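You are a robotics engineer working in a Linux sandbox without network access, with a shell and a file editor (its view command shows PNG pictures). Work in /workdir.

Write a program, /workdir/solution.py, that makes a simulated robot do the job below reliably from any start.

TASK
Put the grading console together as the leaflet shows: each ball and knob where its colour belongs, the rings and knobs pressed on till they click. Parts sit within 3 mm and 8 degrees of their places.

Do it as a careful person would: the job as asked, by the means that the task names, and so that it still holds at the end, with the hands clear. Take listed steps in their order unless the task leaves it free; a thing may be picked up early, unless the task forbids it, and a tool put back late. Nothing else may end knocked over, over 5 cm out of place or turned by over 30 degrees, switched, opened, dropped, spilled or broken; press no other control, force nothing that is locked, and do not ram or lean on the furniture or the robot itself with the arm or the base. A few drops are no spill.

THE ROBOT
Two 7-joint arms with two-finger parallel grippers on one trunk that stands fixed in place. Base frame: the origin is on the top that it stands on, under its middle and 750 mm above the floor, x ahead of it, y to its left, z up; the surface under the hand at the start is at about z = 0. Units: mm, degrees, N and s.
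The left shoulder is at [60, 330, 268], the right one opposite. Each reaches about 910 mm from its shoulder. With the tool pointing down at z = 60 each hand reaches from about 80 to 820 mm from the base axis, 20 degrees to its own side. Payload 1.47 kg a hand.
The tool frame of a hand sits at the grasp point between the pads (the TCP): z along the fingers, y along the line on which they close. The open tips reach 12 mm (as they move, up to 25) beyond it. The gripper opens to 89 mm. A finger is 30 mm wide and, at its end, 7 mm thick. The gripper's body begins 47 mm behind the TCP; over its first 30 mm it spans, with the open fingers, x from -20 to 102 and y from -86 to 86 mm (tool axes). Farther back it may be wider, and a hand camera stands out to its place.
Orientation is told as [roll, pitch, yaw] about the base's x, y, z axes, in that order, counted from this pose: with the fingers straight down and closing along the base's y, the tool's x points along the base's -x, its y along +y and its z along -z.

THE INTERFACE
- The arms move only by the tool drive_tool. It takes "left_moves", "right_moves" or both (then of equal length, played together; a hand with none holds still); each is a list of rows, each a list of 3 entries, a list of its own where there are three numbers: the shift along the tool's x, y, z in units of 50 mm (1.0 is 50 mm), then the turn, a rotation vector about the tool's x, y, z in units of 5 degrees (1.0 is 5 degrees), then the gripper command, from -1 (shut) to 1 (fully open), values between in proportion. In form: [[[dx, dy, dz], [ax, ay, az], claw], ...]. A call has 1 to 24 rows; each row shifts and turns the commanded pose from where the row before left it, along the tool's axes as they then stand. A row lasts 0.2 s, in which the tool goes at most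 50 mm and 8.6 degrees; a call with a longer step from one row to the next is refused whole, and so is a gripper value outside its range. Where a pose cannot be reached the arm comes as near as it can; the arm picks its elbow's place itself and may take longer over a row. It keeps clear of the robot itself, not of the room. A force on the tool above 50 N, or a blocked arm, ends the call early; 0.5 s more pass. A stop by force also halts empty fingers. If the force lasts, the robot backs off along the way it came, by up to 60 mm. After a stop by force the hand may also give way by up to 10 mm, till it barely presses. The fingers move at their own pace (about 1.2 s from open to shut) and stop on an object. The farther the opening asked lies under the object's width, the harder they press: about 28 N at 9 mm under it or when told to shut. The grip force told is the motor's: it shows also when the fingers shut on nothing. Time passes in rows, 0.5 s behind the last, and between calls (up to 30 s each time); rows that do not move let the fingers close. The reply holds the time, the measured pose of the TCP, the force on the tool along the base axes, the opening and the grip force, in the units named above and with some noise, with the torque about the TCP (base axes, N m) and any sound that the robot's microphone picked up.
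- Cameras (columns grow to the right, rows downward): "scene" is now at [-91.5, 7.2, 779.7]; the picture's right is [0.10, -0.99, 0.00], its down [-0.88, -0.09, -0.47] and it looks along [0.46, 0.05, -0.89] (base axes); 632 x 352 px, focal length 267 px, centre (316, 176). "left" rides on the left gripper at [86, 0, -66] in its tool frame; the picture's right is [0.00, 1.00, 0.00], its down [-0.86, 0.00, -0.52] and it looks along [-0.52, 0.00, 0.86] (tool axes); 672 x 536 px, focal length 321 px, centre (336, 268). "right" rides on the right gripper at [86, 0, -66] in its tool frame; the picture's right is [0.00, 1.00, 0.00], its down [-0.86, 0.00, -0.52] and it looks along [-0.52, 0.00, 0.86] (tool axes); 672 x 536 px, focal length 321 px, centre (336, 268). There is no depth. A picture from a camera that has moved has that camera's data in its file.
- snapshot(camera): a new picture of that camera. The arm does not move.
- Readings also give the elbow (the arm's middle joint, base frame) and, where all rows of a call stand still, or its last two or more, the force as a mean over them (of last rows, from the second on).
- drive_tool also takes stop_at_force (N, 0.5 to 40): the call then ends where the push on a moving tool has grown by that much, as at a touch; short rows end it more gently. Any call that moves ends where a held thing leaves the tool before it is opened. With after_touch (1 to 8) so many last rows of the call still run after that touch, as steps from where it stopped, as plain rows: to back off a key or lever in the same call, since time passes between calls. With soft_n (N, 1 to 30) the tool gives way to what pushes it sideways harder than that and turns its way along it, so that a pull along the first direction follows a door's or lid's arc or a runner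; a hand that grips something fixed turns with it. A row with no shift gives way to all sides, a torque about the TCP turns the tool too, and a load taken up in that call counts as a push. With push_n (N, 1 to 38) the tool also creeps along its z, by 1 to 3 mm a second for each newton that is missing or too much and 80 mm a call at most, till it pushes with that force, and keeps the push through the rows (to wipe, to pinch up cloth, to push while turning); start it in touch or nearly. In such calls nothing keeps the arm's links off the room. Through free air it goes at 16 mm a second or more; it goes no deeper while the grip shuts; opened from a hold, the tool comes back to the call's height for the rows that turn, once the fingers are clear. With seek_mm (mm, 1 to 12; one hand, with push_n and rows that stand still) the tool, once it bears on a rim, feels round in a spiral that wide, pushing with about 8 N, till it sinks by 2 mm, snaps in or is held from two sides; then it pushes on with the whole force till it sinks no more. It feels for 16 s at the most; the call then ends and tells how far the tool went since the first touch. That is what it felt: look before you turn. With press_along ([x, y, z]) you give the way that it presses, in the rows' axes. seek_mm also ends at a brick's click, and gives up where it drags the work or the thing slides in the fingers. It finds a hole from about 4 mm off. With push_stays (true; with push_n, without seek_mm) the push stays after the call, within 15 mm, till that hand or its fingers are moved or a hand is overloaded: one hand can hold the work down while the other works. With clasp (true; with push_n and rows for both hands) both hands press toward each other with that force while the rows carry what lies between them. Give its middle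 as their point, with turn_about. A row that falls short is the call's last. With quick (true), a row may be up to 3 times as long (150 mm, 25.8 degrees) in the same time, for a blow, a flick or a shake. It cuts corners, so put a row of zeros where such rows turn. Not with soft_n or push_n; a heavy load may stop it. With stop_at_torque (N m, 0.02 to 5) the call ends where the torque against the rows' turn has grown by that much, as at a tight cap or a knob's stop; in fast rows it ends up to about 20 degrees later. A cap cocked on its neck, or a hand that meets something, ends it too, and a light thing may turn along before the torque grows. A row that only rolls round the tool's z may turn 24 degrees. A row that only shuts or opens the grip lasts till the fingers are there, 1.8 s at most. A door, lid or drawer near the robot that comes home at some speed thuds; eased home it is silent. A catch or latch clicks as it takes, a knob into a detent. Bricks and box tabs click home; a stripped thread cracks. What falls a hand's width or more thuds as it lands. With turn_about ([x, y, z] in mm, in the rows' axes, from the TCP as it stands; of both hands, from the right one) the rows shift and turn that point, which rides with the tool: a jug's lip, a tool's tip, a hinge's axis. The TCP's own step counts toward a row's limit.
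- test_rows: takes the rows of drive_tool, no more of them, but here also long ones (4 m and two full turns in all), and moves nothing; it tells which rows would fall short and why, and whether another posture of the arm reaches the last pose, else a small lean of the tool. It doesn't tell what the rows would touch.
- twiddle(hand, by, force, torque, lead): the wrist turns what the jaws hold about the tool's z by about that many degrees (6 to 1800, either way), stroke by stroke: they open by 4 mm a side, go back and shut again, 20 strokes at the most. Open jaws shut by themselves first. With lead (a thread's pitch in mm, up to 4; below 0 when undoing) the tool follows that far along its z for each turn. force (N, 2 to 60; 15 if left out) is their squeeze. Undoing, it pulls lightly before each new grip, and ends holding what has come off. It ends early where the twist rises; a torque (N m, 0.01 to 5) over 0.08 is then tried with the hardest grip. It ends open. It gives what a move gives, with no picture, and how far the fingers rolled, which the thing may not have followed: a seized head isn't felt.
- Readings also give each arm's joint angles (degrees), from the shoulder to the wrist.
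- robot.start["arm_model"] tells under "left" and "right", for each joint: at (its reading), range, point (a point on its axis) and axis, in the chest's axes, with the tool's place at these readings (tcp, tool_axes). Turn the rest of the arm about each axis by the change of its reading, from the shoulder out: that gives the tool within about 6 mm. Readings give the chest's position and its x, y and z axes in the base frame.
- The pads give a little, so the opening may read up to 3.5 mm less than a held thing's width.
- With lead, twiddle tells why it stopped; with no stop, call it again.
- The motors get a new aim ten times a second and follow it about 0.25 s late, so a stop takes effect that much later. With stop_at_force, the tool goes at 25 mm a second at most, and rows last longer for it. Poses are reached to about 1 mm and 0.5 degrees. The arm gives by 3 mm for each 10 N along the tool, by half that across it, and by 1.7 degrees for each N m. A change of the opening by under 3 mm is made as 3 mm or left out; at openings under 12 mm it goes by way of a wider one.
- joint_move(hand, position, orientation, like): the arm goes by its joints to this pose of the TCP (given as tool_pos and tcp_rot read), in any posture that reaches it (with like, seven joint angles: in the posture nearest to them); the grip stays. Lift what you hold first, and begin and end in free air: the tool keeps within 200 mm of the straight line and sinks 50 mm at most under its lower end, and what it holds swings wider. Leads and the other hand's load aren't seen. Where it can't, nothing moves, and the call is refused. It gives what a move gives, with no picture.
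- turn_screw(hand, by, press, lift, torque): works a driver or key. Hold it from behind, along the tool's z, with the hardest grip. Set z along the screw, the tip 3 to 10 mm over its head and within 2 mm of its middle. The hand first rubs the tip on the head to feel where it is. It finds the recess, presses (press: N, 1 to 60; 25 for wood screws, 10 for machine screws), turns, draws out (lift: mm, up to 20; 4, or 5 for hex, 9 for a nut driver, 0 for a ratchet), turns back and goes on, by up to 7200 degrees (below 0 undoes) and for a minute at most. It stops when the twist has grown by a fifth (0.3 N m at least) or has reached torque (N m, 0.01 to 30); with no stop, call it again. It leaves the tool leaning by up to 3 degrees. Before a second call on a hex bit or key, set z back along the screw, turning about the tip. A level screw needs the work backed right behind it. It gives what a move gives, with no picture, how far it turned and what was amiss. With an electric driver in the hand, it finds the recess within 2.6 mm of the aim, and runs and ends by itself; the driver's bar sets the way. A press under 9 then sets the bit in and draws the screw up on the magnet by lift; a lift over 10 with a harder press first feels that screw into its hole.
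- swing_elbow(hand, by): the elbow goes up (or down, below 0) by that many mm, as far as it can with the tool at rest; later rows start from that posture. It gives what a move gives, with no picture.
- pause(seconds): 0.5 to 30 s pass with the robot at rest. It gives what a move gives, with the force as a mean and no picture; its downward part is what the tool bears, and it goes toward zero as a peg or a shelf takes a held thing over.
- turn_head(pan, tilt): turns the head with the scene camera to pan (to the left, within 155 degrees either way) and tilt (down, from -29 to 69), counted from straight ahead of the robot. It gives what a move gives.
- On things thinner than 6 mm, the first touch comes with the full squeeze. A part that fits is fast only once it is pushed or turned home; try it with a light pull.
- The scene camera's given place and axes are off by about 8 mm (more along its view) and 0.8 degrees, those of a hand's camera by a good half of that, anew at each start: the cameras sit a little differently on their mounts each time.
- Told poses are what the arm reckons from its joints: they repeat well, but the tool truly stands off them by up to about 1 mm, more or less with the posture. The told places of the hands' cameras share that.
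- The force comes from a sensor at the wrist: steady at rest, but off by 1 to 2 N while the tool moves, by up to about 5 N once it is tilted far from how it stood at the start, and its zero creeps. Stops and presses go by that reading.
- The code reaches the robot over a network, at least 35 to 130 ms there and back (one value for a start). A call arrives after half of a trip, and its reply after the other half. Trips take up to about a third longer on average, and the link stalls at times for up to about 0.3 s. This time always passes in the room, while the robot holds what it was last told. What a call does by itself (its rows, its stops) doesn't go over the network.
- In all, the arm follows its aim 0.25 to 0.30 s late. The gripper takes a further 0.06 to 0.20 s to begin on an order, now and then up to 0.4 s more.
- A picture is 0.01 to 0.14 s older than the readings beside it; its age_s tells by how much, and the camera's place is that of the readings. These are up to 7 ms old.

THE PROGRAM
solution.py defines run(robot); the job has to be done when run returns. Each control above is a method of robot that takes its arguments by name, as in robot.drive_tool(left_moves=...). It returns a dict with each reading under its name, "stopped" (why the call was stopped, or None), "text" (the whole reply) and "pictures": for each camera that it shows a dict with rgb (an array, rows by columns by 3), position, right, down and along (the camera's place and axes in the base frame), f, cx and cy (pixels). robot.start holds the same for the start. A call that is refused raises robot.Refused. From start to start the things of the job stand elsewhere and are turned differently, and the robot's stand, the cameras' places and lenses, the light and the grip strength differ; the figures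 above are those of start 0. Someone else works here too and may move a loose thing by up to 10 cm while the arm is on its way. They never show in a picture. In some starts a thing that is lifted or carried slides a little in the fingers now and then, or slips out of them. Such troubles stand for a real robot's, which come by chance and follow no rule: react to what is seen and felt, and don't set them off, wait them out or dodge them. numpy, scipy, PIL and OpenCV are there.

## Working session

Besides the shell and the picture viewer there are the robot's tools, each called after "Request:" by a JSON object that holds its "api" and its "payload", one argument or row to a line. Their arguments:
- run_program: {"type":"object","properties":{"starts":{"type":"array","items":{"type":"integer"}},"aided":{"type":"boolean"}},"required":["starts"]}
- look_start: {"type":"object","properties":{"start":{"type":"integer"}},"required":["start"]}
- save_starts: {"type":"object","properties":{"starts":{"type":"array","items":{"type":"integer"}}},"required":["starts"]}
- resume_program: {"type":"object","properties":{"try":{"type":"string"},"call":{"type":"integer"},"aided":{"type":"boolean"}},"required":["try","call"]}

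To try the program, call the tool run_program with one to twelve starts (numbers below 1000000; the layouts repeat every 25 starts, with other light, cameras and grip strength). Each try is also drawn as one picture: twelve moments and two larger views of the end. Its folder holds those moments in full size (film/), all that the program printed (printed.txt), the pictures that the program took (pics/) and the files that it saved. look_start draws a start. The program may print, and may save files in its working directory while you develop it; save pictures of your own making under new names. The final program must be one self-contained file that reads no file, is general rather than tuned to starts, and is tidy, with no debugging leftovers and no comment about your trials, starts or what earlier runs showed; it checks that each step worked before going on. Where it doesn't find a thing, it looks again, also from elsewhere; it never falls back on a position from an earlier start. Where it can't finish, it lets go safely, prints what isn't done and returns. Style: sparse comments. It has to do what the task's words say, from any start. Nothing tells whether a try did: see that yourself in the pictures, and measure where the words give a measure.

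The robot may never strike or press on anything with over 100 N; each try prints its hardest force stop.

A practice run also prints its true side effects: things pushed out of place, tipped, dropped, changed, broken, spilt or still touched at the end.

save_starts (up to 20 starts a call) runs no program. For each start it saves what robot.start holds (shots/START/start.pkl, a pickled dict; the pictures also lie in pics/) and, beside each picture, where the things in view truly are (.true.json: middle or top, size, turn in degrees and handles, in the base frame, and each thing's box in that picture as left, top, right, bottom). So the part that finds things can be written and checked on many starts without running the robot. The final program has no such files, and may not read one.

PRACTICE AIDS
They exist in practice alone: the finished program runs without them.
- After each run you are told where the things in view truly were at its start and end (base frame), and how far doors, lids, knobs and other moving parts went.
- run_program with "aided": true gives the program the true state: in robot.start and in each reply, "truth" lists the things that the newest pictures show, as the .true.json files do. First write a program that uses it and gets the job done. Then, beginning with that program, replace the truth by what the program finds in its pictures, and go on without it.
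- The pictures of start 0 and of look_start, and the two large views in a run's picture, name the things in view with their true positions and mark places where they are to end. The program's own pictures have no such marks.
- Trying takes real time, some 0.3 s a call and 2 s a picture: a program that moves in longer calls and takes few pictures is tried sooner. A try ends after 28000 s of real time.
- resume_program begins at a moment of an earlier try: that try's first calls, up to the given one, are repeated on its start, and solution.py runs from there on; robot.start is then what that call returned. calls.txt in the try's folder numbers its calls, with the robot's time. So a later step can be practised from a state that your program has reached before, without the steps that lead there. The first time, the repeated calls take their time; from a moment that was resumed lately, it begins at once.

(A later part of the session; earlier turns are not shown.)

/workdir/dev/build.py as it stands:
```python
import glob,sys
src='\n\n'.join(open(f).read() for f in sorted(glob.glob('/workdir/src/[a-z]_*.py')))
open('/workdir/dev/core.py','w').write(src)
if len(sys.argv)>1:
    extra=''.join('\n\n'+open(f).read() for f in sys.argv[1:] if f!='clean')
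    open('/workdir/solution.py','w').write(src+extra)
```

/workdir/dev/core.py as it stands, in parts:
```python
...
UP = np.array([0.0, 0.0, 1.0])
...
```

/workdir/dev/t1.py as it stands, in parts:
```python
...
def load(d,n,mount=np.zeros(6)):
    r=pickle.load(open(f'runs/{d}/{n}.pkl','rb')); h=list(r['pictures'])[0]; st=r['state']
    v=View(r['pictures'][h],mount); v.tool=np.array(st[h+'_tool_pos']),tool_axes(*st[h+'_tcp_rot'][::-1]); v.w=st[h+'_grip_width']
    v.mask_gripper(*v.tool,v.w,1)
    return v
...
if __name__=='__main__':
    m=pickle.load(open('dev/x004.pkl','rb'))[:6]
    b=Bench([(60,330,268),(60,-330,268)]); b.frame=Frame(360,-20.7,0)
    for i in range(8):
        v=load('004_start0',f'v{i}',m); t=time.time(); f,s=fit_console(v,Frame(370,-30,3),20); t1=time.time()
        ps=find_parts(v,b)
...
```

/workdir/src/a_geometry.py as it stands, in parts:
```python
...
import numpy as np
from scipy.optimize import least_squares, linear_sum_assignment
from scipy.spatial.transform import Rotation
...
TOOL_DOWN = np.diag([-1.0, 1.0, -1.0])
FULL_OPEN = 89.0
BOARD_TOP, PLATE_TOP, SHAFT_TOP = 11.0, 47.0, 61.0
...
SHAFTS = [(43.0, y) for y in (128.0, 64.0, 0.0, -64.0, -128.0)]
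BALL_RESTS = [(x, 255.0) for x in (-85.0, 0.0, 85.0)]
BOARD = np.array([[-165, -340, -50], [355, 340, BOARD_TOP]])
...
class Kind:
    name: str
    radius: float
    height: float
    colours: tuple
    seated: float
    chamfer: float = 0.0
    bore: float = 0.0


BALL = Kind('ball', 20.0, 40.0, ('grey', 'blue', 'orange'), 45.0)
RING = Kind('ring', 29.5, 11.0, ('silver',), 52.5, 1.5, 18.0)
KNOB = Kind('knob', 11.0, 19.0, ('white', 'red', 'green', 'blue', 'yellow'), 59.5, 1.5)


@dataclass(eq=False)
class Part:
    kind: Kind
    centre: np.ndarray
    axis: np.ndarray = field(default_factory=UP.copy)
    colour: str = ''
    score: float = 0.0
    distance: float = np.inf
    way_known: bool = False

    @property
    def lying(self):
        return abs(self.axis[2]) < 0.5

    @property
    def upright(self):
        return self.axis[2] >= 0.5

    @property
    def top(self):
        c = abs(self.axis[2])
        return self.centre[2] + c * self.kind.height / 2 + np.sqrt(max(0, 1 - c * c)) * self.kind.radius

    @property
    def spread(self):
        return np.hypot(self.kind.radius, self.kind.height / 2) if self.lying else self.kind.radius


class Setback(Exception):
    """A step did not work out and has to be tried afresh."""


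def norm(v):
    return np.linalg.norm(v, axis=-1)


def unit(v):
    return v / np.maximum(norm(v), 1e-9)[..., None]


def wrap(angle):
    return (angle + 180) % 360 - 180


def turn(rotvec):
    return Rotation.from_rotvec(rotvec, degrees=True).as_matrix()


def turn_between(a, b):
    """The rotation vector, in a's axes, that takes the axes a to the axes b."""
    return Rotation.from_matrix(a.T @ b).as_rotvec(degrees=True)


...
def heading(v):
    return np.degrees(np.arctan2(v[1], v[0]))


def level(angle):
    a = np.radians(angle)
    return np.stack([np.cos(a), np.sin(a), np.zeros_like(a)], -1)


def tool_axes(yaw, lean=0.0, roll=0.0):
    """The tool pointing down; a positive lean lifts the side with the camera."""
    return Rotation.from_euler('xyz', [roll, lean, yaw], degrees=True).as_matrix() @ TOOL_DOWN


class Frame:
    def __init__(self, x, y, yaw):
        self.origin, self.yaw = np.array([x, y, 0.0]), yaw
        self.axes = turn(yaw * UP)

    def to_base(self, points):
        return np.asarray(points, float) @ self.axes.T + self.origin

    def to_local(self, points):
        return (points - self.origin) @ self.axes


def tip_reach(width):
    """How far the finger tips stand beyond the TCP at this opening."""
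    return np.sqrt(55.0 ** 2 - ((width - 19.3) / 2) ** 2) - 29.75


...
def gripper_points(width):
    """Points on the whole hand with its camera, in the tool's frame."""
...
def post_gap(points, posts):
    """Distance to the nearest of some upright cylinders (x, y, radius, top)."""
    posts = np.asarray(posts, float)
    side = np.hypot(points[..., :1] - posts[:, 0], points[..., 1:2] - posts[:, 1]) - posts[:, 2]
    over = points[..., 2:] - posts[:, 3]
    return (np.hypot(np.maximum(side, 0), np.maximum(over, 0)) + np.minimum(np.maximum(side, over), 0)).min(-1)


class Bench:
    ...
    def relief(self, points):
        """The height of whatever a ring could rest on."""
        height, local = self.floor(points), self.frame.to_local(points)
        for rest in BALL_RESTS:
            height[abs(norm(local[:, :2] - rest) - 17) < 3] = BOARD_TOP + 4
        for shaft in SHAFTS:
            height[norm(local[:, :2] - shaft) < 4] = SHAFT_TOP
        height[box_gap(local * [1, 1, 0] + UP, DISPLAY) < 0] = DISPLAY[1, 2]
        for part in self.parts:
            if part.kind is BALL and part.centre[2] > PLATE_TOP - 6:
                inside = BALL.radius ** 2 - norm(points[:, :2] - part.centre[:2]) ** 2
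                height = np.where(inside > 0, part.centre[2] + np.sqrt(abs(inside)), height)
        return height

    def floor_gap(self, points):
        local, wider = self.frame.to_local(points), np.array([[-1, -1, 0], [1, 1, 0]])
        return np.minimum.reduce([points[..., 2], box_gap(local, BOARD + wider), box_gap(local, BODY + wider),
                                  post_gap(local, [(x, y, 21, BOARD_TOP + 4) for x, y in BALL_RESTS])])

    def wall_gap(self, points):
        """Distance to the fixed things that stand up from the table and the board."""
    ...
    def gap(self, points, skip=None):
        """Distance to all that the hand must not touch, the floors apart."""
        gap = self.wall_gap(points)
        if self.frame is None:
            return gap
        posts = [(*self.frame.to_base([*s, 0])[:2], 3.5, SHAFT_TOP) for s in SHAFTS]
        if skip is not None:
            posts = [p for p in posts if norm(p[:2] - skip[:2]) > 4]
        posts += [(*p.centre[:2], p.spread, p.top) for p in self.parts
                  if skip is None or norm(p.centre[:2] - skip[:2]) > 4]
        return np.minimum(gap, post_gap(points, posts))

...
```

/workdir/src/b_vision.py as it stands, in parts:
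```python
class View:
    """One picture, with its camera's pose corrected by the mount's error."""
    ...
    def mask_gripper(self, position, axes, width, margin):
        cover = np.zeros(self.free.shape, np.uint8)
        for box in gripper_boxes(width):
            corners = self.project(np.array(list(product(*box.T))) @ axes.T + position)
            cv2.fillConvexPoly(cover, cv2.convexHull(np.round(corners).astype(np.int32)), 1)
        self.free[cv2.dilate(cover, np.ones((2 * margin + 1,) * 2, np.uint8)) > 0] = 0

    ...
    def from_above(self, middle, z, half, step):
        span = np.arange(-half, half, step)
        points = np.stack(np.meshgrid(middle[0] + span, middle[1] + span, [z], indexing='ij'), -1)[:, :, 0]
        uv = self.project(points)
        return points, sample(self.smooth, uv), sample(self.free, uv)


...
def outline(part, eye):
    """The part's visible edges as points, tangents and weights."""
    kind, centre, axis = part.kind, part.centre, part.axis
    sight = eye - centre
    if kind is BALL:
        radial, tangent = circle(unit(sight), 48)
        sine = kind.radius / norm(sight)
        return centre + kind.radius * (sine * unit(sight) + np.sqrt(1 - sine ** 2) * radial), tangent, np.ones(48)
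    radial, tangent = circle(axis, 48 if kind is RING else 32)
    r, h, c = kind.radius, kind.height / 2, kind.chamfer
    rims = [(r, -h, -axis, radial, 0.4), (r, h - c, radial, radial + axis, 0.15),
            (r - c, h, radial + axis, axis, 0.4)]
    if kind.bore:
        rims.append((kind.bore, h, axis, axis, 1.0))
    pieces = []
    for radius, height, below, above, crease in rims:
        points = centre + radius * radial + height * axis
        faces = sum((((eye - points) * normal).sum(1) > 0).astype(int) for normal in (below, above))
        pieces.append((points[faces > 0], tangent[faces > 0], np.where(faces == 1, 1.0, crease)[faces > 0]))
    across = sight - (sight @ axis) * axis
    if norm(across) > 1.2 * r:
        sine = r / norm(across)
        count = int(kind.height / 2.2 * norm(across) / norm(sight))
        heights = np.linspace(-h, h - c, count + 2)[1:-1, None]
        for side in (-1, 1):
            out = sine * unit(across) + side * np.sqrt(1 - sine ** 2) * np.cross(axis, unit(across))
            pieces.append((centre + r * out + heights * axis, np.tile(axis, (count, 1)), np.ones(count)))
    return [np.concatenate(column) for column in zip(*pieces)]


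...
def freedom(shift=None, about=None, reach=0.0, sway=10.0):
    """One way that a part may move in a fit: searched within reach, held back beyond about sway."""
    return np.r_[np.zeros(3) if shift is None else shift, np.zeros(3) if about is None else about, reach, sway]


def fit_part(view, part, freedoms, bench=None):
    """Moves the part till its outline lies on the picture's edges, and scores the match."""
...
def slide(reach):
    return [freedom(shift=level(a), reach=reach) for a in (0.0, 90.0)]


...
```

View /workdir/dev/t.png

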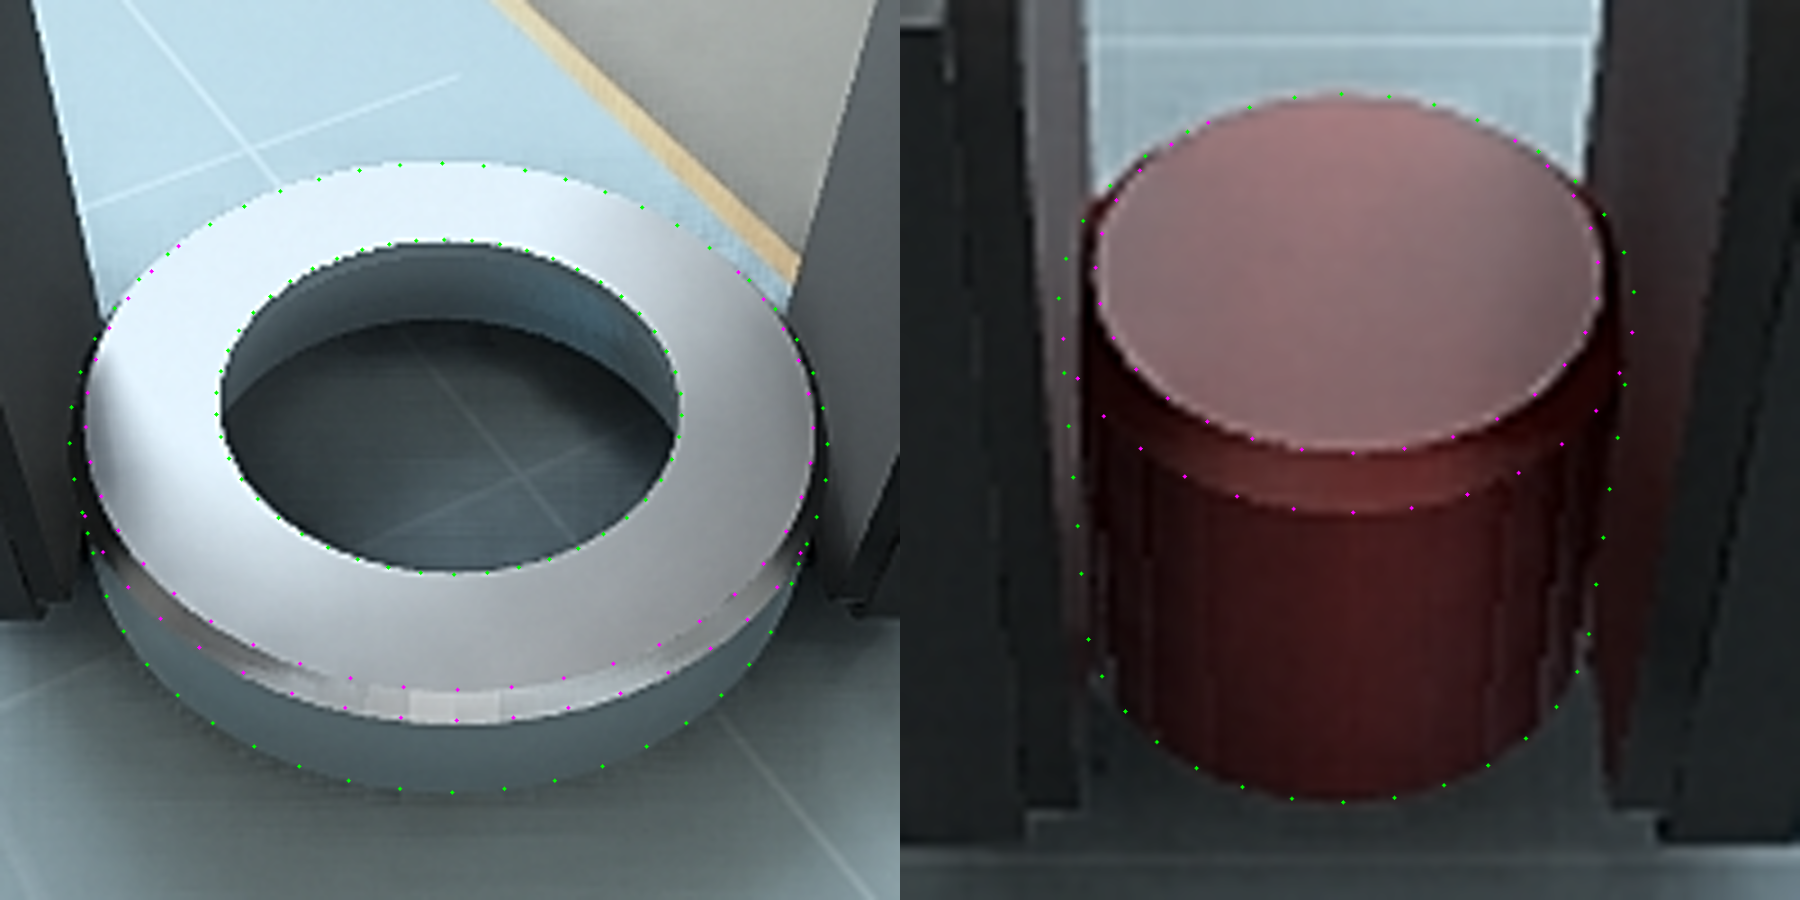

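```bash
cd /workdir; python3 - <<'EOF'
import re
s=open('src/a_geometry.py').read()
s=s.replace("""    chamfer: float = 0.0
    bore""","""    chamfer: tuple = (0.0, 0.0)
    bore""").replace("52.5, 1.5, 18.0","52.5, (1.5, 1.5), 18.0").replace("59.5, 1.5)","59.5, (1.5, 1.5))")
open('src/a_geometry.py','w').write(s)
s=open('src/b_vision.py').read()
s=s.replace("r, h, c = kind.radius, kind.height / 2, kind.chamfer","r, h, (inset, c) = kind.radius, kind.height / 2, kind.chamfer")
s=s.replace("""    rims = [(r, -h, -axis, radial, 0.4), (r, h - c, radial, radial + axis, 0.15),
            (r - c, h, radial + axis, axis, 0.4)]""","""    bevel = c * radial + inset * axis
    rims = [(r, -h, -axis, radial, 0.4), (r, h - c, radial, bevel, 0.15), (r - inset, h, bevel, axis, 0.4)]""")
open('src/b_vision.py','w').write(s)
EOF
python3 dev/build.py
cat > dev/dims.py <<'EOF'
import sys; sys.path.insert(0,'dev')
from t1 import *
from scipy.optimize import minimize
m=pickle.load(open('dev/x004.pkl','rb'))[:6]
for names,kind,dz in ((('ringheld','ringover','ringnear'),RING,19),(('knobheld0','knobheld1','knobheld2','knobover0','knobover1','knobover2'),KNOB,19)):
    vs=[load('005_start0',n,m) for n in names]
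    def f(x,show=False):
        k=replace(kind,chamfer=(x[0],x[1]),bore=x[2] if kind.bore else 0,height=x[3])
        setattr(core,kind.name.upper(),k); tot=0
        for v in vs:
            p,R=v.tool
            part=Part(k,p+R@[-2,0,dz],-R[:,2])
            fr=[freedom(shift=R[:,i],reach=3 if i!=1 else 1) for i in range(3)]+[freedom(about=R[:,i],sway=2) for i in range(2)]
            q=fit_part(v,part,fr); tot+=q.score
            if show: print(np.round(R.T@(q.centre-p),2),np.round(R.T@q.axis,3),round(q.score,3))
        return -tot
    x0=np.array([1.2,1.6,17.7,kind.height]); r=minimize(f,x0,method='Nelder-Mead',options=dict(initial_simplex=np.r_[[x0],x0+.4*np.eye(4)],xatol=.02,fatol=.002)); print(r.x); f(r.x,1)
b=Frame(360,-20.7,0)
ims=[]
for n in ('v3','v0','v1','v2','v4'):
    v=load('004_start0',n,m); pts,im,fr=v.from_above(b.to_base([0,240,0]),13,140,.4); ims.append(im[::-1,::-1,::-1])
cv2.imwrite('dev/t.png',np.hstack(ims[:3]))
EOF
python3 dev/dims.py
```

```text
[ 1.4454967   1.7962785  17.70629233 10.80493438]
[-2.34 -0.67 19.66] [ 0.004  0.    -1.   ] 0.849
[-1.26 -0.95 19.45] [ 0.003  0.002 -1.   ] 0.867
[-1.65 -1.25 20.24] [ 0.     0.005 -1.   ] 0.906
[ 1.14236873  1.96394484 17.72062358 19.07868671]
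[-3.06 -0.76 21.82] [-0.012  0.004 -1.   ] 0.654
[-3.07 -0.87 21.29] [-0.012 -0.021 -1.   ] 0.531
[-2.37 -0.58 21.3 ] [-0.011  0.008 -1.   ] 0.691
[-2.92 -0.73 21.41] [-0.014  0.005 -1.   ] 0.527
[-2.82 -1.13 21.75] [-0.016 -0.006 -1.   ] 0.58
[-2.37 -0.85 21.23] [-0.008  0.002 -1.   ] 0.615[ WARN:0@9.093] global loadsave.cpp:1063 imwrite_ Unsupported depth image for selected encoder is fallbacked to CV_8U.
```

View /workdir/dev/t.png

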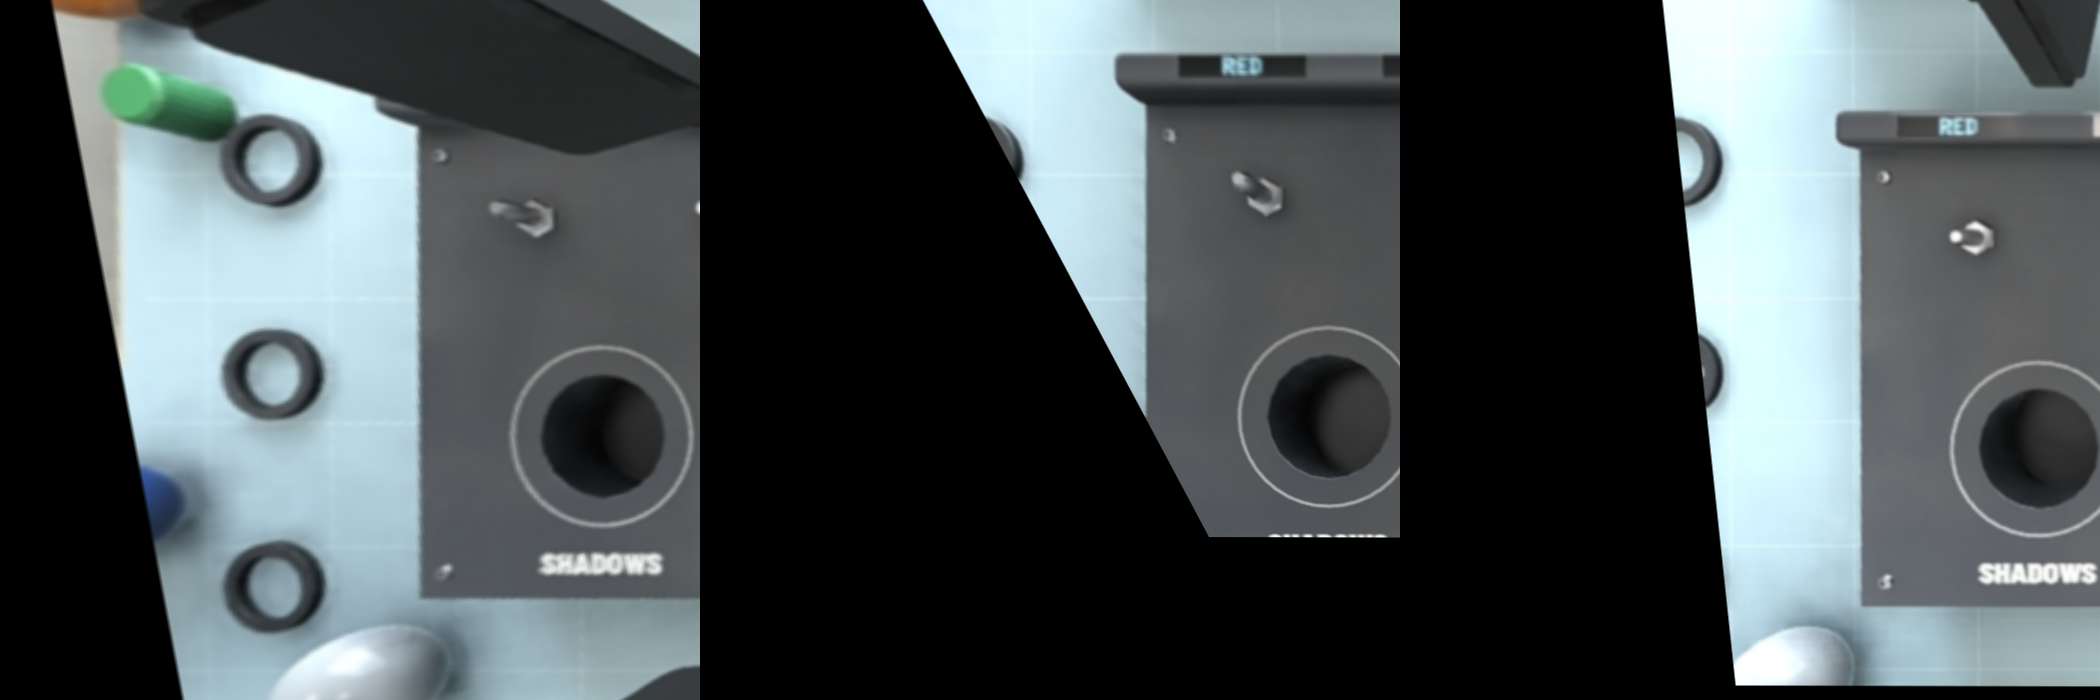

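```bash
cd /workdir; sed -n '/^def run/,$p' runs/005_start0/solution.py; cat > dev/dims2.py <<'EOF'
import sys; sys.path.insert(0,'dev')
from t1 import *
from scipy.optimize import minimize
m=pickle.load(open('dev/x004.pkl','rb'))[:6]
vs=[load('004_start0',f'v{i}',m) for i in range(8)]+[load('005_start0',n,m) for n in ('ringheld','ringover','knobheld0','knobheld1')]
C=[(343,-248,20.5),(246,-207,20.5),(224,-132,20.5),(183,9,9.5)]
pairs=[]
for v in vs:
    for c in C:
        q=fit_part(v,Part(KNOB,np.array(c,float)),slide(3))
        if q.score>.5: pairs.append((v,q.centre))
def f(x,show=False):
    k=replace(KNOB,chamfer=(x[0],x[1]),radius=x[2],height=x[3]); tot=0
    for v,c in pairs:
        q=fit_part(v,Part(k,c+UP*(x[3]-19)/2),slide(1)); tot+=q.score
        if show: print(np.round(q.centre,2),round(q.distance),round(q.score,3))
    return -tot
x0=np.array([1.2,1.6,11,19]); r=minimize(f,x0,method='Nelder-Mead',options=dict(initial_simplex=np.r_[[x0],x0+.4*np.eye(4)],xatol=.02,fatol=.002)); print(r.x); f(r.x,1)
EOF
python3 dev/dims2.py
```

```text
def run(robot):
    b=Bot(robot); L='left'; H='right'
    b.jm(H,[300,-330,250],[0,0,20])
    b.jm(L,[300,200,250],[0,0,0])
    b.jm(L,[299,293,140],[0,0,-60]); b.grip(L,62); b.snap(L,'ballpre')
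    b.go(L,[299,293,31-6+tip(40)],[0,0,-60]); b.grip(L,25); b.snap(L,'ballheld')
    b.go(L,[299,293,130],[0,0,-60])
    b.jm(L,[330,88,120],[0,0,0]); b.snap(L,'ballover')
    b.go(L,[330,88,47+8+tip(40)]); b.touch(L,[0,0,-12]); b.grip(L,50); b.say(); b.go(L,[330,88,120]); b.snap(L,'ballin')
    b.grip(L,0); b.touch(L,[0,0,-60]); b.go(L,[330,88,150])
    b.jm(L,[250,480,250],[0,0,20])
    b.jm(H,[432,-313,120],[0,0,-30]); b.grip(H,76)
    b.go(H,[432,-313,11+2+tip(59)],[0,0,-30]); b.grip(H,45); b.snap(H,'ringheld')
    b.go(H,[432,-313,130],[0,0,-30]); b.jm(H,[330,88,120]); b.snap(H,'ringover')
    b.go(H,[330,88,47+12+2+tip(59)]); b.snap(H,'ringnear'); b.touch(H,[0,0,-16]); b.say(); b.snap(H,'ringtouch')
    for f in [8,12,16,20,25,30]:
        b.last=robot.drive_tool(right_moves=[[[0,0,0],[0,0,0],b.g[H]]]*6,push_n=f); b.show(H,'push %d'%f); b.say()
        if 'click' in b.last['text']: break
    b.grip(H,72); b.go(H,[330,88,120]); b.snap(H,'ringon')
    for k,(p,y,off) in enumerate([([343,-248],110,0),([246,-207],-20,1.5),([224,-132],-150,3)]):
        b.jm(H,p+[120],[0,0,0]); b.grip(H,40)
        b.go(H,p+[11+4+tip(22)]); b.grip(H,10); b.snap(H,'knobheld%d'%k)
        b.go(H,p+[130]); b.jm(H,[403+off,y,120]); b.go(H,[403+off,y,61+4+4+tip(22)]); b.snap(H,'knobover%d'%k)
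        b.touch(H,[0,0,-18]); b.say(); b.snap(H,'knobtouch%d'%k)
        for f in [8,12,16,20,25]:
            b.last=robot.drive_tool(right_moves=[[[0,0,0],[0,0,0],b.g[H]]]*6,push_n=f,**({'seek_mm':5} if k==2 else {})); b.show(H,'push %d'%f); b.say()
            if 'click' in b.last['text']: break
        b.grip(H,36); b.go(H,[403,y,125]); b.snap(H,'knobon%d'%k)
    b.jm(H,[300,-100,200],[0,0,0]); b.grip(H,22)
    b.jm(L,[300,130,150],[0,0,0]); b.jm(L,[330,100,200],[0,0,-90]); b.go(L,[330,100,200],rpy2R([0,-55,-90])); b.snap(L,'other')
    b.jm(H,[300,-100,200],[0,0,-90]); b.snap(L,'other2'); b.grip(H,89); b.snap(L,'other3')
[ 1.39101251  1.62269245 10.85306258 18.83132888]
[ 343.48 -249.03   20.42] 341 0.799
[ 246.42 -207.79   20.42] 343 0.779
[184.19   8.34   9.42] 275 0.607
[ 224.56 -132.94   20.42] 252 0.657
[183.64   7.74   9.42] 293 0.564
[ 245.33 -208.31   20.42] 292 0.884
[ 223.28 -133.06   20.42] 261 0.601
[ 343.   -249.29   20.42] 211 0.844
[ 344.83 -248.52   20.42] 120 0.637
[ 247.07 -207.17   20.42] 94 0.513
[ 247.23 -208.61   20.42] 119 0.576
[ 224.9  -131.95   20.42] 127 0.734
```

```bash
cd /workdir; ls runs/006_start2/pics | head -8; cat runs/006_start2/pics/$(ls runs/006_start2/pics | grep json | tail -1) | head -c 700; echo; grep -n -i "heard\|snap\|pop" runs/006_start2/printed.txt | cut -c1-330 | head -12; head -c 600 runs/006_start2/calls.txt; python3 - <<'EOF'
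import pickle,numpy as np
d=pickle.load(open('shots/0/start.pkl','rb'))
print({k:(v if k not in('pictures','text') else '...') for k,v in d.items() if k!='arm_model'})
for h in ('left','right'): print(d['arm_model'][h])
EOF
```

```text
000_left.json
000_left.png
000_right.json
000_right.png
000_scene.json
000_scene.png
004_right.json
004_right.png
{"position": [243.9, 87.4, 161.1], "right": [-0.0003, 1.0, 0.0018], "down": [0.8557, -0.0007, 0.5174], "along": [0.5174, 0.0017, -0.8557], "f": 320.7, "cx": 336.0, "cy": 268.0, "age_s": 0.041}
11:touch 20 t 152.6 [330.7, 90.1, 81.7] [0.3, 0.0, 0.0] F [-0.7, 0.1, 4.6] w 41.2 0.5 stopped in row 14  {'heard': 'snap'}
32:touch 20 t 224.4 [403.8, -83.4, 93.3] [-0.1, 0.2, 0.1] F [-0.1, -0.1, 1.0] w 0.0 22.4 stopped in row 11  {'heard': 'snap'}
1 6.6 s joint_move
2 8.5 s joint_move
3 8.5 s snapshot
4 14.8 s joint_move
5 14.8 s snapshot
6 20.9 s joint_move
7 20.9 s snapshot
8 26.0 s joint_move
9 26.0 s snapshot
10 27.9 s joint_move
11 27.9 s snapshot
12 30.6 s joint_move
13 30.7 s snapshot
14 35.4 s joint_move
15 37.1 s drive_tool
16 38.8 s joint_move
17 41.0 s drive_tool
18 41.0 s snapshot
19 43.6 s joint_move
20 43.6 s snapshot
21 45.4 s drive_tool
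22 45.5 s snapshot
23 48.0 s joint_move
24 54.3 s joint_move
25 56.7 s joint_move
26 58.5 s drive_tool
27 59.7 s joint_move
28 60.7 s drive_tool
29 63.5 s drive_tool
30 64.7 s drive_tool
{'stopped': None, 'text': '...', 'clock': 0.0, 'left_tool_pos': [378.8, 98.5, 297.4], 'left_tcp_rot': [0.0, 0.0, 0.0], 'left_ft_force': [0.0, 0.0, 0.0], 'left_wrist_torque': [0.0, 0.0, 0.0], 'left_grip_width': 88.8, 'left_grip_force': 0.1, 'left_joint angles': [39.8, -16.5, -3.3, 122.4, -1.0, 74.0, -143.2], 'left_elbow': [37.0, 353.0, 564.1], 'right_tool_pos': [348.5, -178.1, 366.2], 'right_tcp_rot': [0.2, -0.1, 0.0], 'right_ft_force': [0.0, 0.0, 0.0], 'right_wrist_torque': [0.0, 0.0, 0.0], 'right_grip_width': 88.8, 'right_grip_force': 0.0, 'right_joint angles': [62.7, -33.0, -24.5, 121.0, -12.9, 89.3, -138.1], 'right_elbow': [25.0, -446.0, 539.9], 'chest position': [-0.2, 0.0, 268.0], 'chest axes': [[1.0, 0.0, 0.0], [0.0, 1.0, 0.0], [0.0, 0.0, 1.0]], 'head pan, tilt': [6.0, 62.3], 'pictures': '...'}
{'at': [39.75, -16.5, -3.32, 122.44, -0.97, 74.03, -143.17], 'range': [[-175.0, 175.0], [-116.0, 118.0], [-175.0, 175.0], [-3.0, 181.0], [-175.0, 175.0], [-95.0, 178.0], [-175.0, 175.0]], 'point': [[60.0, 330.0, 0.0], [60.0, 330.0, 0.0], [-4.0, 383.2, 281.0], [36.6, 353.4, 295.9], [318.0, 144.3, 276.1], [318.0, 144.3, 276.1], [378.8, 98.7, 179.1]], 'axis': [[0.0, 0.0, -1.0], [0.6394, 0.7688, 0.0], [0.2183, -0.1816, -0.9588], [0.5957, 0.8031, -0.0164], [-0.7695, 0.5764, 0.2751], [0.5995, 0.8004, -0.0002], [0.0001, 0.0002, 1.0]], 'slides': [False, False, False, False, False, False, False], 'tcp': [378.8, 98.7, 29.3], 'tool_axes': [[-1.0, 0.0, 0.0001], [0.0, 1.0, -0.0002], [-0.0001, -0.0002, -1.0]]}
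{'at': [62.73, -32.96, -24.49, 121.01, -12.94, 89.32, -138.09], 'range': [[-175.0, 175.0], [-116.0, 118.0], [-175.0, 175.0], [-3.0, 181.0], [-175.0, 175.0], [-95.0, 178.0], [-175.0, 175.0]], 'point': [[60.0, -330.0, 0.0], [60.0, -330.0, 0.0], [-13.0, -471.7, 245.9], [24.7, -446.0, 271.9], [291.6, -229.8, 344.7], [291.6, -229.8, 344.7], [348.4, -178.6, 248.0]], 'axis': [[0.0, 0.0, 1.0], [-0.8889, 0.4581, 0.0], [-0.2492, -0.4835, 0.8391], [-0.6496, 0.7261, 0.2255], [0.744, 0.6681, -0.0079], [-0.6681, 0.744, 0.0016], [0.0018, 0.0038, -1.0]], 'slides': [False, False, False, False, False, False, False], 'tcp': [348.6, -178.1, 98.2], 'tool_axes': [[-1.0, -0.0002, -0.0018], [-0.0002, 1.0, 0.0038], [0.0018, 0.0038, -1.0]]}
```

```bash
cd /workdir; python3 - <<'EOF'
import pickle,numpy as np,cv2
ims=[]
for s in (0,4,8,12,16,20):
    d=pickle.load(open(f'shots/{s}/start.pkl','rb')); ims.append(d['pictures']['scene']['rgb'][...,::-1])
cv2.imwrite('dev/t.png',np.vstack([np.hstack(ims[:3]),np.hstack(ims[3:])]))
EOF
grep -n "TEXT" runs/005_start0/printed.txt | cut -c1-420 | tail -8; tail -22 runs/005_start0/printed.txt | cut -c1-200
```

```text
94:   TEXT: 
96:   TEXT: 
110:   TEXT: 
112:   TEXT: the right tool went since the first touch: [-3.9, 2.2, -10.2] | stopped in row 6 (right hand): it sank and bears again, or is held from two sides; the commanded pose is now the measured one
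114:   TEXT: the right tool went since the first touch: [-0.7, -0.7, -1.2] | heard: snap | stopped in row 6 (right hand): it sank and bears again, or is held from two sides; the commanded pose is now the measured one
116:   TEXT: the right tool went since the first touch: [-0.1, 0.2, -0.2] | stopped in row 6 (right hand): it sank and bears again, or is held from two sides; the commanded pose is now the measured one
118:   TEXT: the right tool went since the first touch: [0.0, 0.0, -0.5]
120:   TEXT: the right tool went since the first touch: [-0.1, 0.1, -0.3] | stopped in row 6 (right hand): it sank and bears again, or is held from two sides; the commanded pose is now the measured one
   TEXT: the right tool went since the first touch: [-3.9, 2.2, -10.2] | stopped in row 6 (right hand): it sank and bears again, or is held from two sides; the commanded pose is now the measured one
push 12 t 152.8 [402.2, -147.6, 78.6] [0.9, -1.5, -0.3] F [0.2, -0.1, 0.8] w 22.0 27.9 stopped in row 6 (right hand): it sank and bears again, or is held from two sides; the commanded pose is now the 
   TEXT: the right tool went since the first touch: [-0.7, -0.7, -1.2] | heard: snap | stopped in row 6 (right hand): it sank and bears again, or is held from two sides; the commanded pose is now the 
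push 16 t 160.3 [402.1, -147.5, 78.4] [0.5, -1.9, -0.2] F [0.8, -0.6, 0.7] w 22.0 27.7 stopped in row 6 (right hand): it sank and bears again, or is held from two sides; the commanded pose is now the 
   TEXT: the right tool went since the first touch: [-0.1, 0.2, -0.2] | stopped in row 6 (right hand): it sank and bears again, or is held from two sides; the commanded pose is now the measured one
push 20 t 177.3 [402.3, -147.6, 78.0] [0.7, -2.1, -3.7] F [4.7, 1.4, 1.4] w 21.5 27.9  
   TEXT: the right tool went since the first touch: [0.0, 0.0, -0.5]
push 25 t 184.8 [402.2, -147.5, 77.6] [0.6, -2.6, -3.1] F [0.9, -0.1, 0.1] w 21.5 27.6 stopped in row 6 (right hand): it sank and bears again, or is held from two sides; the commanded pose is now the 
   TEXT: the right tool went since the first touch: [-0.1, 0.1, -0.3] | stopped in row 6 (right hand): it sank and bears again, or is held from two sides; the commanded pose is now the measured one
grip 36 t 186.0 [402.3, -147.4, 77.6] [0.5, -2.6, -3.1] F [0.3, 0.1, 0.5] w 36.0 0.1  
go [ 403 -150  125] t 187.0 [402.2, -150.5, 124.5] [0.2, 0.1, -0.1] F [0.1, -0.2, 0.2] w 35.5 0.0  
jm [ 300 -100  200] t 188.2 [300.3, -99.8, 200.1] [0.2, -0.1, -0.1] F [0.5, -0.3, 0.3] w 35.5 0.1  
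     dt 1.2 [  44.  -25.    0.  146.   -0.   59. -136.] [ 0.1 -0.2 -0.1  0.2  0.  -0.2  0. ]
grip 22 t 189.4 [300.2, -99.8, 200.2] [0.2, 0.0, -0.1] F [0.0, 0.0, 0.0] w 21.5 0.1  
jm [300 130 150] t 196.1 [299.9, 129.6, 150.2] [0.0, 0.0, 0.1] F [0.0, -0.2, 0.1] w 0.0 22.9  
     dt 6.7 [  40.  -25.    0.  155.   -0.   50. -140.] [ 1.4 -0.  -1.4 -0.  -0.8  0.   0.8]
jm [330 100 200] t 202.1 [330.1, 99.8, 199.7] [0.0, 0.0, -90.0] F [-0.1, 0.1, 0.2] w 0.0 22.3  
     dt 6.0 [ 40. -20.   0. 142.  -0.  58. 130.] [-1.9  0.1  1.8  0.   0.7 -0.1 -0.5]
go [330 100 200] t 204.1 [329.7, 99.7, 200.1] [0.3, -55.0, -90.1] F [-1.0, -0.1, 0.5] w 0.0 22.8  
jm [ 300 -100  200] t 206.8 [299.9, -99.7, 199.9] [-0.1, 0.1, -90.0] F [0.3, -0.6, 0.0] w 21.5 0.1  
     dt 2.7 [ 44. -25.   0. 146.  -0.  59. -46.] [-1.8  0.   1.7 -0.   1.  -0.  -0.7]
grip 89 t 208.7 [299.9, -99.7, 199.9] [-0.1, 0.1, -90.0] F [0.1, -0.6, -0.1] w 88.8 0.0  
```

View /workdir/dev/t.png

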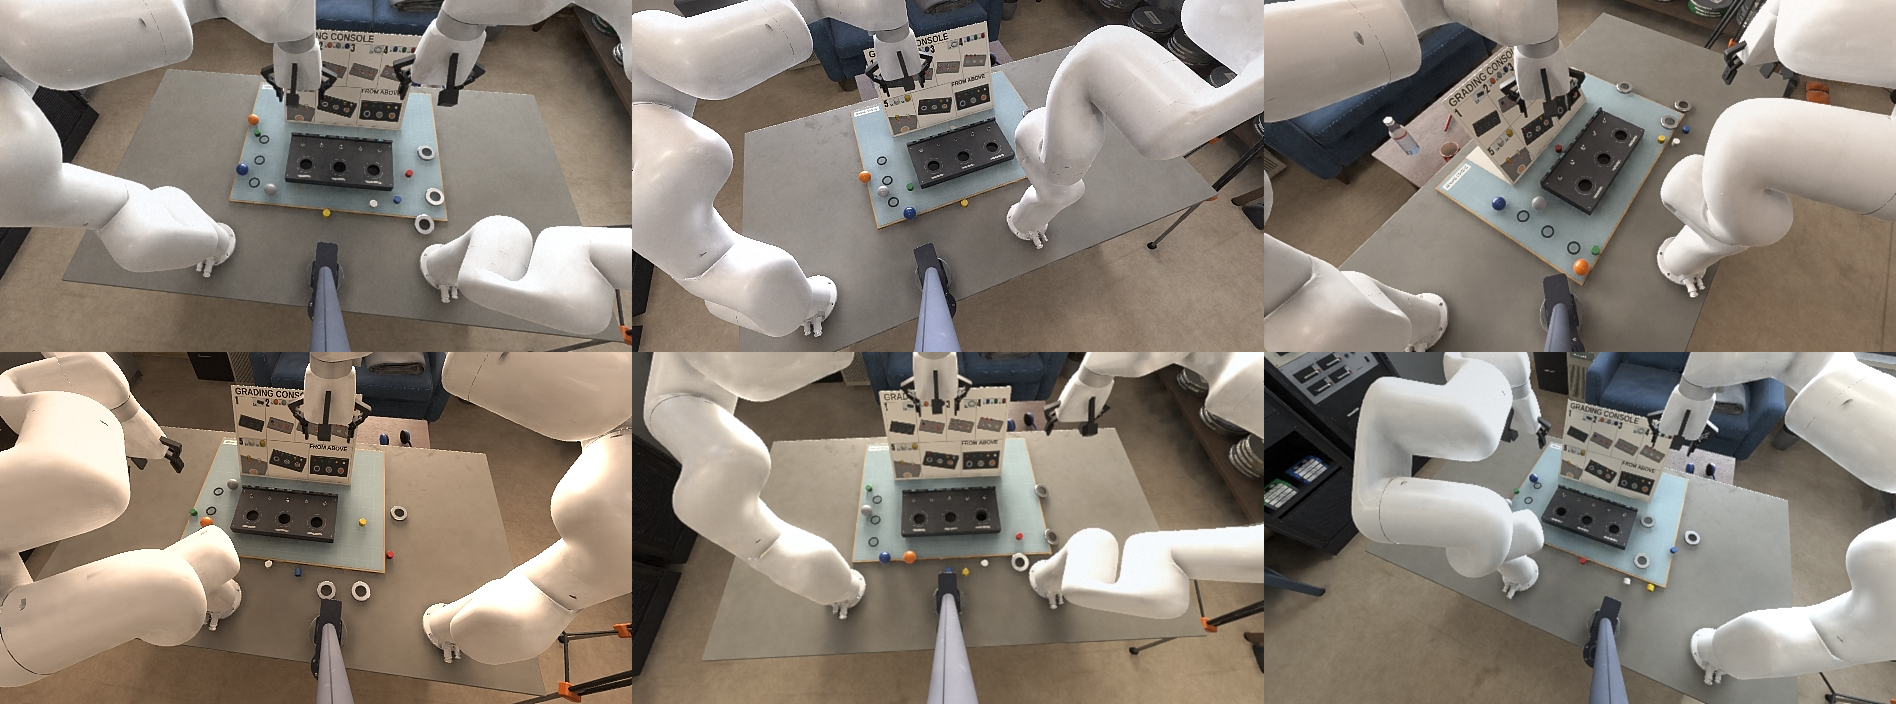

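```bash
cd /workdir; python3 - <<'EOF'
s=open('src/a_geometry.py').read()
s=s.replace("from scipy.optimize import least_squares, linear_sum_assignment","from scipy.optimize import least_squares")
s=s.replace("BALL_RESTS = [(x, 255.0) for x in (-85.0, 0.0, 85.0)]","BALL_RESTS = [(x, 270.0) for x in (-95.0, -10.0, 75.0)]")
s=s.replace("52.5, (1.5, 1.5), 18.0","52.5, (1.4, 1.7), 17.7").replace("59.5, (1.5, 1.5))","59.5, (1.3, 1.7))")
s=s.replace("post_gap(local, [(x, y, 21, BOARD_TOP + 4)","post_gap(local, [(x, y, 19, BOARD_TOP + 4)").replace("rest) - 17) < 3]","rest) - 15.5) < 3]")
old=s[s.index("class Frame:"):s.index("def tip_reach")]
new='''@dataclass(eq=False)
class Frame:
    origin: np.ndarray
    axes: np.ndarray

    @classmethod
    def flat(cls, x, y, yaw):
        return cls(np.array([x, y, 0.0]), turn(yaw * UP))

    @property
    def yaw(self):
        return heading(np.cross(self.axes[:, 1], UP))

    def shifted(self, by):
        return Frame(self.origin + by, self.axes)

    def to_base(self, points):
        return np.asarray(points, float) @ self.axes.T + self.origin

    def to_local(self, points):
        return (points - self.origin) @ self.axes

    def part_to_base(self, part):
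        return replace(part, centre=self.to_base(part.centre), axis=self.axes @ part.axis)

    def part_to_local(self, part):
        return replace(part, centre=self.to_local(part.centre), axis=part.axis @ self.axes)


'''
s=s.replace(old,new)
old=s[s.index("    @property\n    def top(self)"):s.index("class Setback")]
new='''    @property
    def half_height(self):
        if self.kind is BALL:
            return BALL.radius
        return abs(self.axis[2]) * self.kind.height / 2 + norm(self.axis[:2]) * self.kind.radius

    @property
    def spread(self):
        return np.hypot(self.kind.radius, self.kind.height / 2) if self.lying else self.kind.radius

    def overlaps(self, other):
        if {self.kind, other.kind} == {BALL, RING} and min(self.centre[2], other.centre[2]) > PLATE_TOP - 6:
            return False
        return norm((self.centre - other.centre)[:2]) < 0.75 * (self.kind.radius + other.kind.radius)


'''
s=s.replace(old,new)
s=s.replace("p.spread, p.top) for p in self.parts","p.spread, p.centre[2] + p.half_height) for p in self.parts")
open('src/a_geometry.py','w').write(s)
EOF
cat > src/c_arm.py <<'EOF'
class Arm:
    """One arm with its gripper and camera."""

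    def __init__(self, robot, name):
        self.robot, self.name = robot, name
        model, chest = robot.start['arm_model'][name], np.array(robot.start['chest position'])
        self.model_angles, self.limits = np.array(model['at']), np.array(model['range'])
        self.pivots, self.spins = np.array(model['point']) + chest, unit(np.array(model['axis']))
        self.model_tool = Frame(np.array(model['tcp']) + chest, np.array(model['tool_axes']).T)
        self.shoulder = self.pivots[0]
        self.mount, self.white = np.zeros(6), np.ones(3)
        self.asked_width, self.held, self.clicked = FULL_OPEN, None, False
        self.read(robot.start)

    def read(self, reply):
        position, (roll, lean, yaw), self.joints, self.force, self.width = (
            np.array(reply[f'{self.name}_{key}'], float)
            for key in ('tool_pos', 'tcp_rot', 'joint angles', 'ft_force', 'grip_width'))
        self.pose = Frame(position, tool_axes(yaw, lean, roll))
        sounds = str(reply.get('heard', ''))
        if 'snap' in sounds or 'pop' in sounds:
            self.clicked = sounds.rfind('snap') > sounds.rfind('pop')

    def call(self, control, **arguments):
        try:
            reply = getattr(self.robot, control)(**arguments)
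        except self.robot.Refused as refusal:
            raise Refusal(f'{control} was refused: {refusal}') from None
        self.read(reply)
        if self.held and self.width < self.asked_width + 6:
            part, self.held = self.pose.part_to_base(self.held), None
            raise Slip(part)
        return bool(reply['stopped'])

    def forward(self, joints):
        """The tool's pose, and a point on each joint's axis with its direction."""
        axes, shift, pivots, spins = np.eye(3), np.zeros(3), [], []
        for pivot, spin, step in zip(self.pivots, self.spins, turn(self.spins * (joints - self.model_angles)[:, None])):
            pivots.append(axes @ pivot + shift)
            spins.append(axes @ spin)
            shift, axes = shift + axes @ (pivot - step @ pivot), axes @ step
        return Frame(axes @ self.model_tool.origin + shift, axes @ self.model_tool.axes), np.array(pivots), np.array(spins)

    def inverse(self, pose, swivel):
        """The elbow-up joint angles for this pose with the third joint at swivel, or None."""
        wrist = pose.to_base([0, 0, -240]) - self.shoulder
        if not 190 < norm(wrist) < 800:
            return None
        joints = np.array([heading(wrist) * self.spins[0, 2], 0, swivel, 125, 0, 55, 0.0])
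        tool, _, spins = self.forward(joints)
        have, want = tool.axes[:, 1], pose.axes[:, 1]
        joints[6] = np.degrees(np.arctan2(np.cross(have, want) @ spins[6], have @ want))
        free = [0, 1, 3, 4, 5, 6]
        for _ in range(25):
            tool, pivots, spins = self.forward(joints)
            error = np.r_[pose.origin - tool.origin, 200 * tool.axes @ np.radians(turn_between(tool.axes, pose.axes))]
            if norm(error) < 0.3:
                joints = np.r_[joints[:6], wrap(joints[6])]
                inside = (joints > self.limits[:, 0] + 5) & (joints < self.limits[:, 1] - 5)
                return joints if inside.all() and joints[3] > 25 and joints[5] > 12 else None
            jacobian = np.c_[np.cross(spins, tool.origin - pivots), 200 * spins].T[:, free]
            step = np.degrees(np.linalg.solve(jacobian.T @ jacobian + 25 * np.eye(6), jacobian.T @ error))
            joints[free] += step * min(1, 25 / abs(step).max())
        return None

    def link_gap(self, joints, bench):
        tool, pivots, _ = self.forward(joints)
        spine = np.r_[np.linspace(pivots[3], pivots[4], 9), np.linspace(pivots[5], tool.to_base([0, 0, -170]), 4)]
        return min(bench.wall_gap(spine).min(), spine[:, 2].min() - BOARD_TOP) - 48

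    def posture(self, bench, *poses):
        """Joint angles for the first pose, from which the others are in reach too, or None."""
        for swivel in (0, 30, -30, 55, -55):
            found = []
            for pose in poses:
                joints = self.inverse(pose, swivel)
                if joints is None or self.link_gap(joints, bench) < 8 or found and abs(joints - found[0]).max() > 70:
                    break
                found.append(joints)
            else:
                return found[0]
        return None

    def twist(self, pose):
        """How far the wrist is wound at this pose, from the middle of its range."""
        return wrap(pose.yaw - heading(pose.origin - self.shoulder) - 180)

    def body(self):
        """Points on the hand and on what it holds, in the tool's frame."""
        points = gripper_points(round(float(self.width)))
        return np.r_[points, hull_points(self.held)] if self.held else points

    def drive(self, rows, **options):
        claw = 2 * self.asked_width / FULL_OPEN - 1
        rows = [[(shift / 50).tolist(), (about / 5).tolist(), claw] for shift, about in rows]
        return any(self.call('drive_tool', **{f'{self.name}_moves': rows[i:i + 24]}, **options)
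                   for i in range(0, len(rows), 24))

    def line(self, goal, step=30.0, **options):
        """Moves the tool straight to the goal; tells whether it was stopped."""
        shift, about = goal.origin - self.pose.origin, turn_between(self.pose.axes, goal.axes)
        count = int(max(1, np.ceil(norm(shift) / step), np.ceil(norm(about) / 6)))
        return self.drive([(shift @ self.pose.axes @ turn(about * i / count) / count, about / count)
                           for i in range(count)], **options)

    def feel(self, goal, force, step=2.5):
        return self.line(goal, step, stop_at_force=force)

    def rise(self, height):
        """Lifts the hand straight up till its lowest point is this high."""
        missing = height - self.pose.to_base(self.body())[:, 2].min()
        if missing > 2 and self.line(self.pose.shifted(missing * UP), 20.0):
            raise Setback('the hand was stopped on its way up')

    def grip(self, width):
        if width != self.asked_width:
            self.asked_width = float(width)
            self.drive([(np.zeros(3), np.zeros(3))])

    def swing_gap(self, start, end, bench):
        """The clearance at steps along a move by the joints."""
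        body, gaps = self.body(), []
        for joints in np.linspace(start, end, 3 + int(max(abs(end - start)[:6].max() / 4, abs(end - start)[6] / 15))):
            gaps.append(min(bench.air_gap(self.forward(joints)[0].to_base(body)).min(), self.link_gap(joints, bench)))
        return np.array(gaps)

    def route(self, goal, joints, bench):
        """Stops (pose, joints) on a clear way to the goal, as low as may be."""
        def tucked(pose, lift, radius):
            out = pose.origin - self.shoulder
            inward = (np.clip(norm(out[:2]), *radius) - norm(out[:2])) * level(heading(out))
            return pose.shifted(lift * UP + inward)

        for radius, lift in product(((0, 900), (300, 420), (250, 280)), (0, 25, 60, 120, 200)):
            vias = [tucked(pose, lift, radius) for pose in (self.pose, goal)]
            for chosen in ([vias[1]], [vias[0]], vias) if lift or radius[0] else ([],):
                stops = [(pose, self.posture(bench, pose)) for pose in chosen] + [(goal, joints)]
                if any(q is None for _, q in stops):
                    continue
                path = [self.joints] + [q for _, q in stops]
                gaps = np.concatenate([self.swing_gap(a, b, bench) for a, b in zip(path, path[1:])])
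                if gaps.min() >= min(10, gaps[0] - 1, gaps[-1] - 1):
                    return stops
        raise Refusal('there is no clear way for the arm')

    def travel(self, goal, joints, bench):
        if norm(goal.origin - self.pose.origin) < 40 and abs(joints - self.joints).max() < 15:
            stopped = self.line(goal)
        else:
            self.rise(CARRY_HEIGHT)
            stopped = any(self.swing(pose, q) for pose, q in self.route(goal, joints, bench))
        if stopped or norm(goal.origin - self.pose.origin) > 8:
            raise Refusal('the arm did not get where it was sent')

    def swing(self, pose, joints):
        angles = Rotation.from_matrix(pose.axes @ TOOL_DOWN).as_euler('xyz', degrees=True)
        return self.call('joint_move', hand=self.name, position=pose.origin.tolist(),
                         orientation=angles.tolist(), like=joints.tolist())

    def park(self, bench):
        outward = 65.0 * np.sign(self.shoulder[1])
        spot = self.shoulder + 290 * level(outward) + 40 * UP
        if norm(self.pose.origin - spot) > 10:
            pose = Frame(spot, tool_axes(outward + 180 + np.clip(self.twist(self.pose), -140, 140)))
            self.travel(pose, self.inverse(pose, 0), bench)

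    def look(self):
        view = View(self.robot.snapshot(camera=self.name)['pictures'][self.name], self.mount, self.white)
        view.mask_gripper(self.pose, self.width, 1 if self.mount.any() else 18)
        return view
EOF
```

```text
(no output)
```

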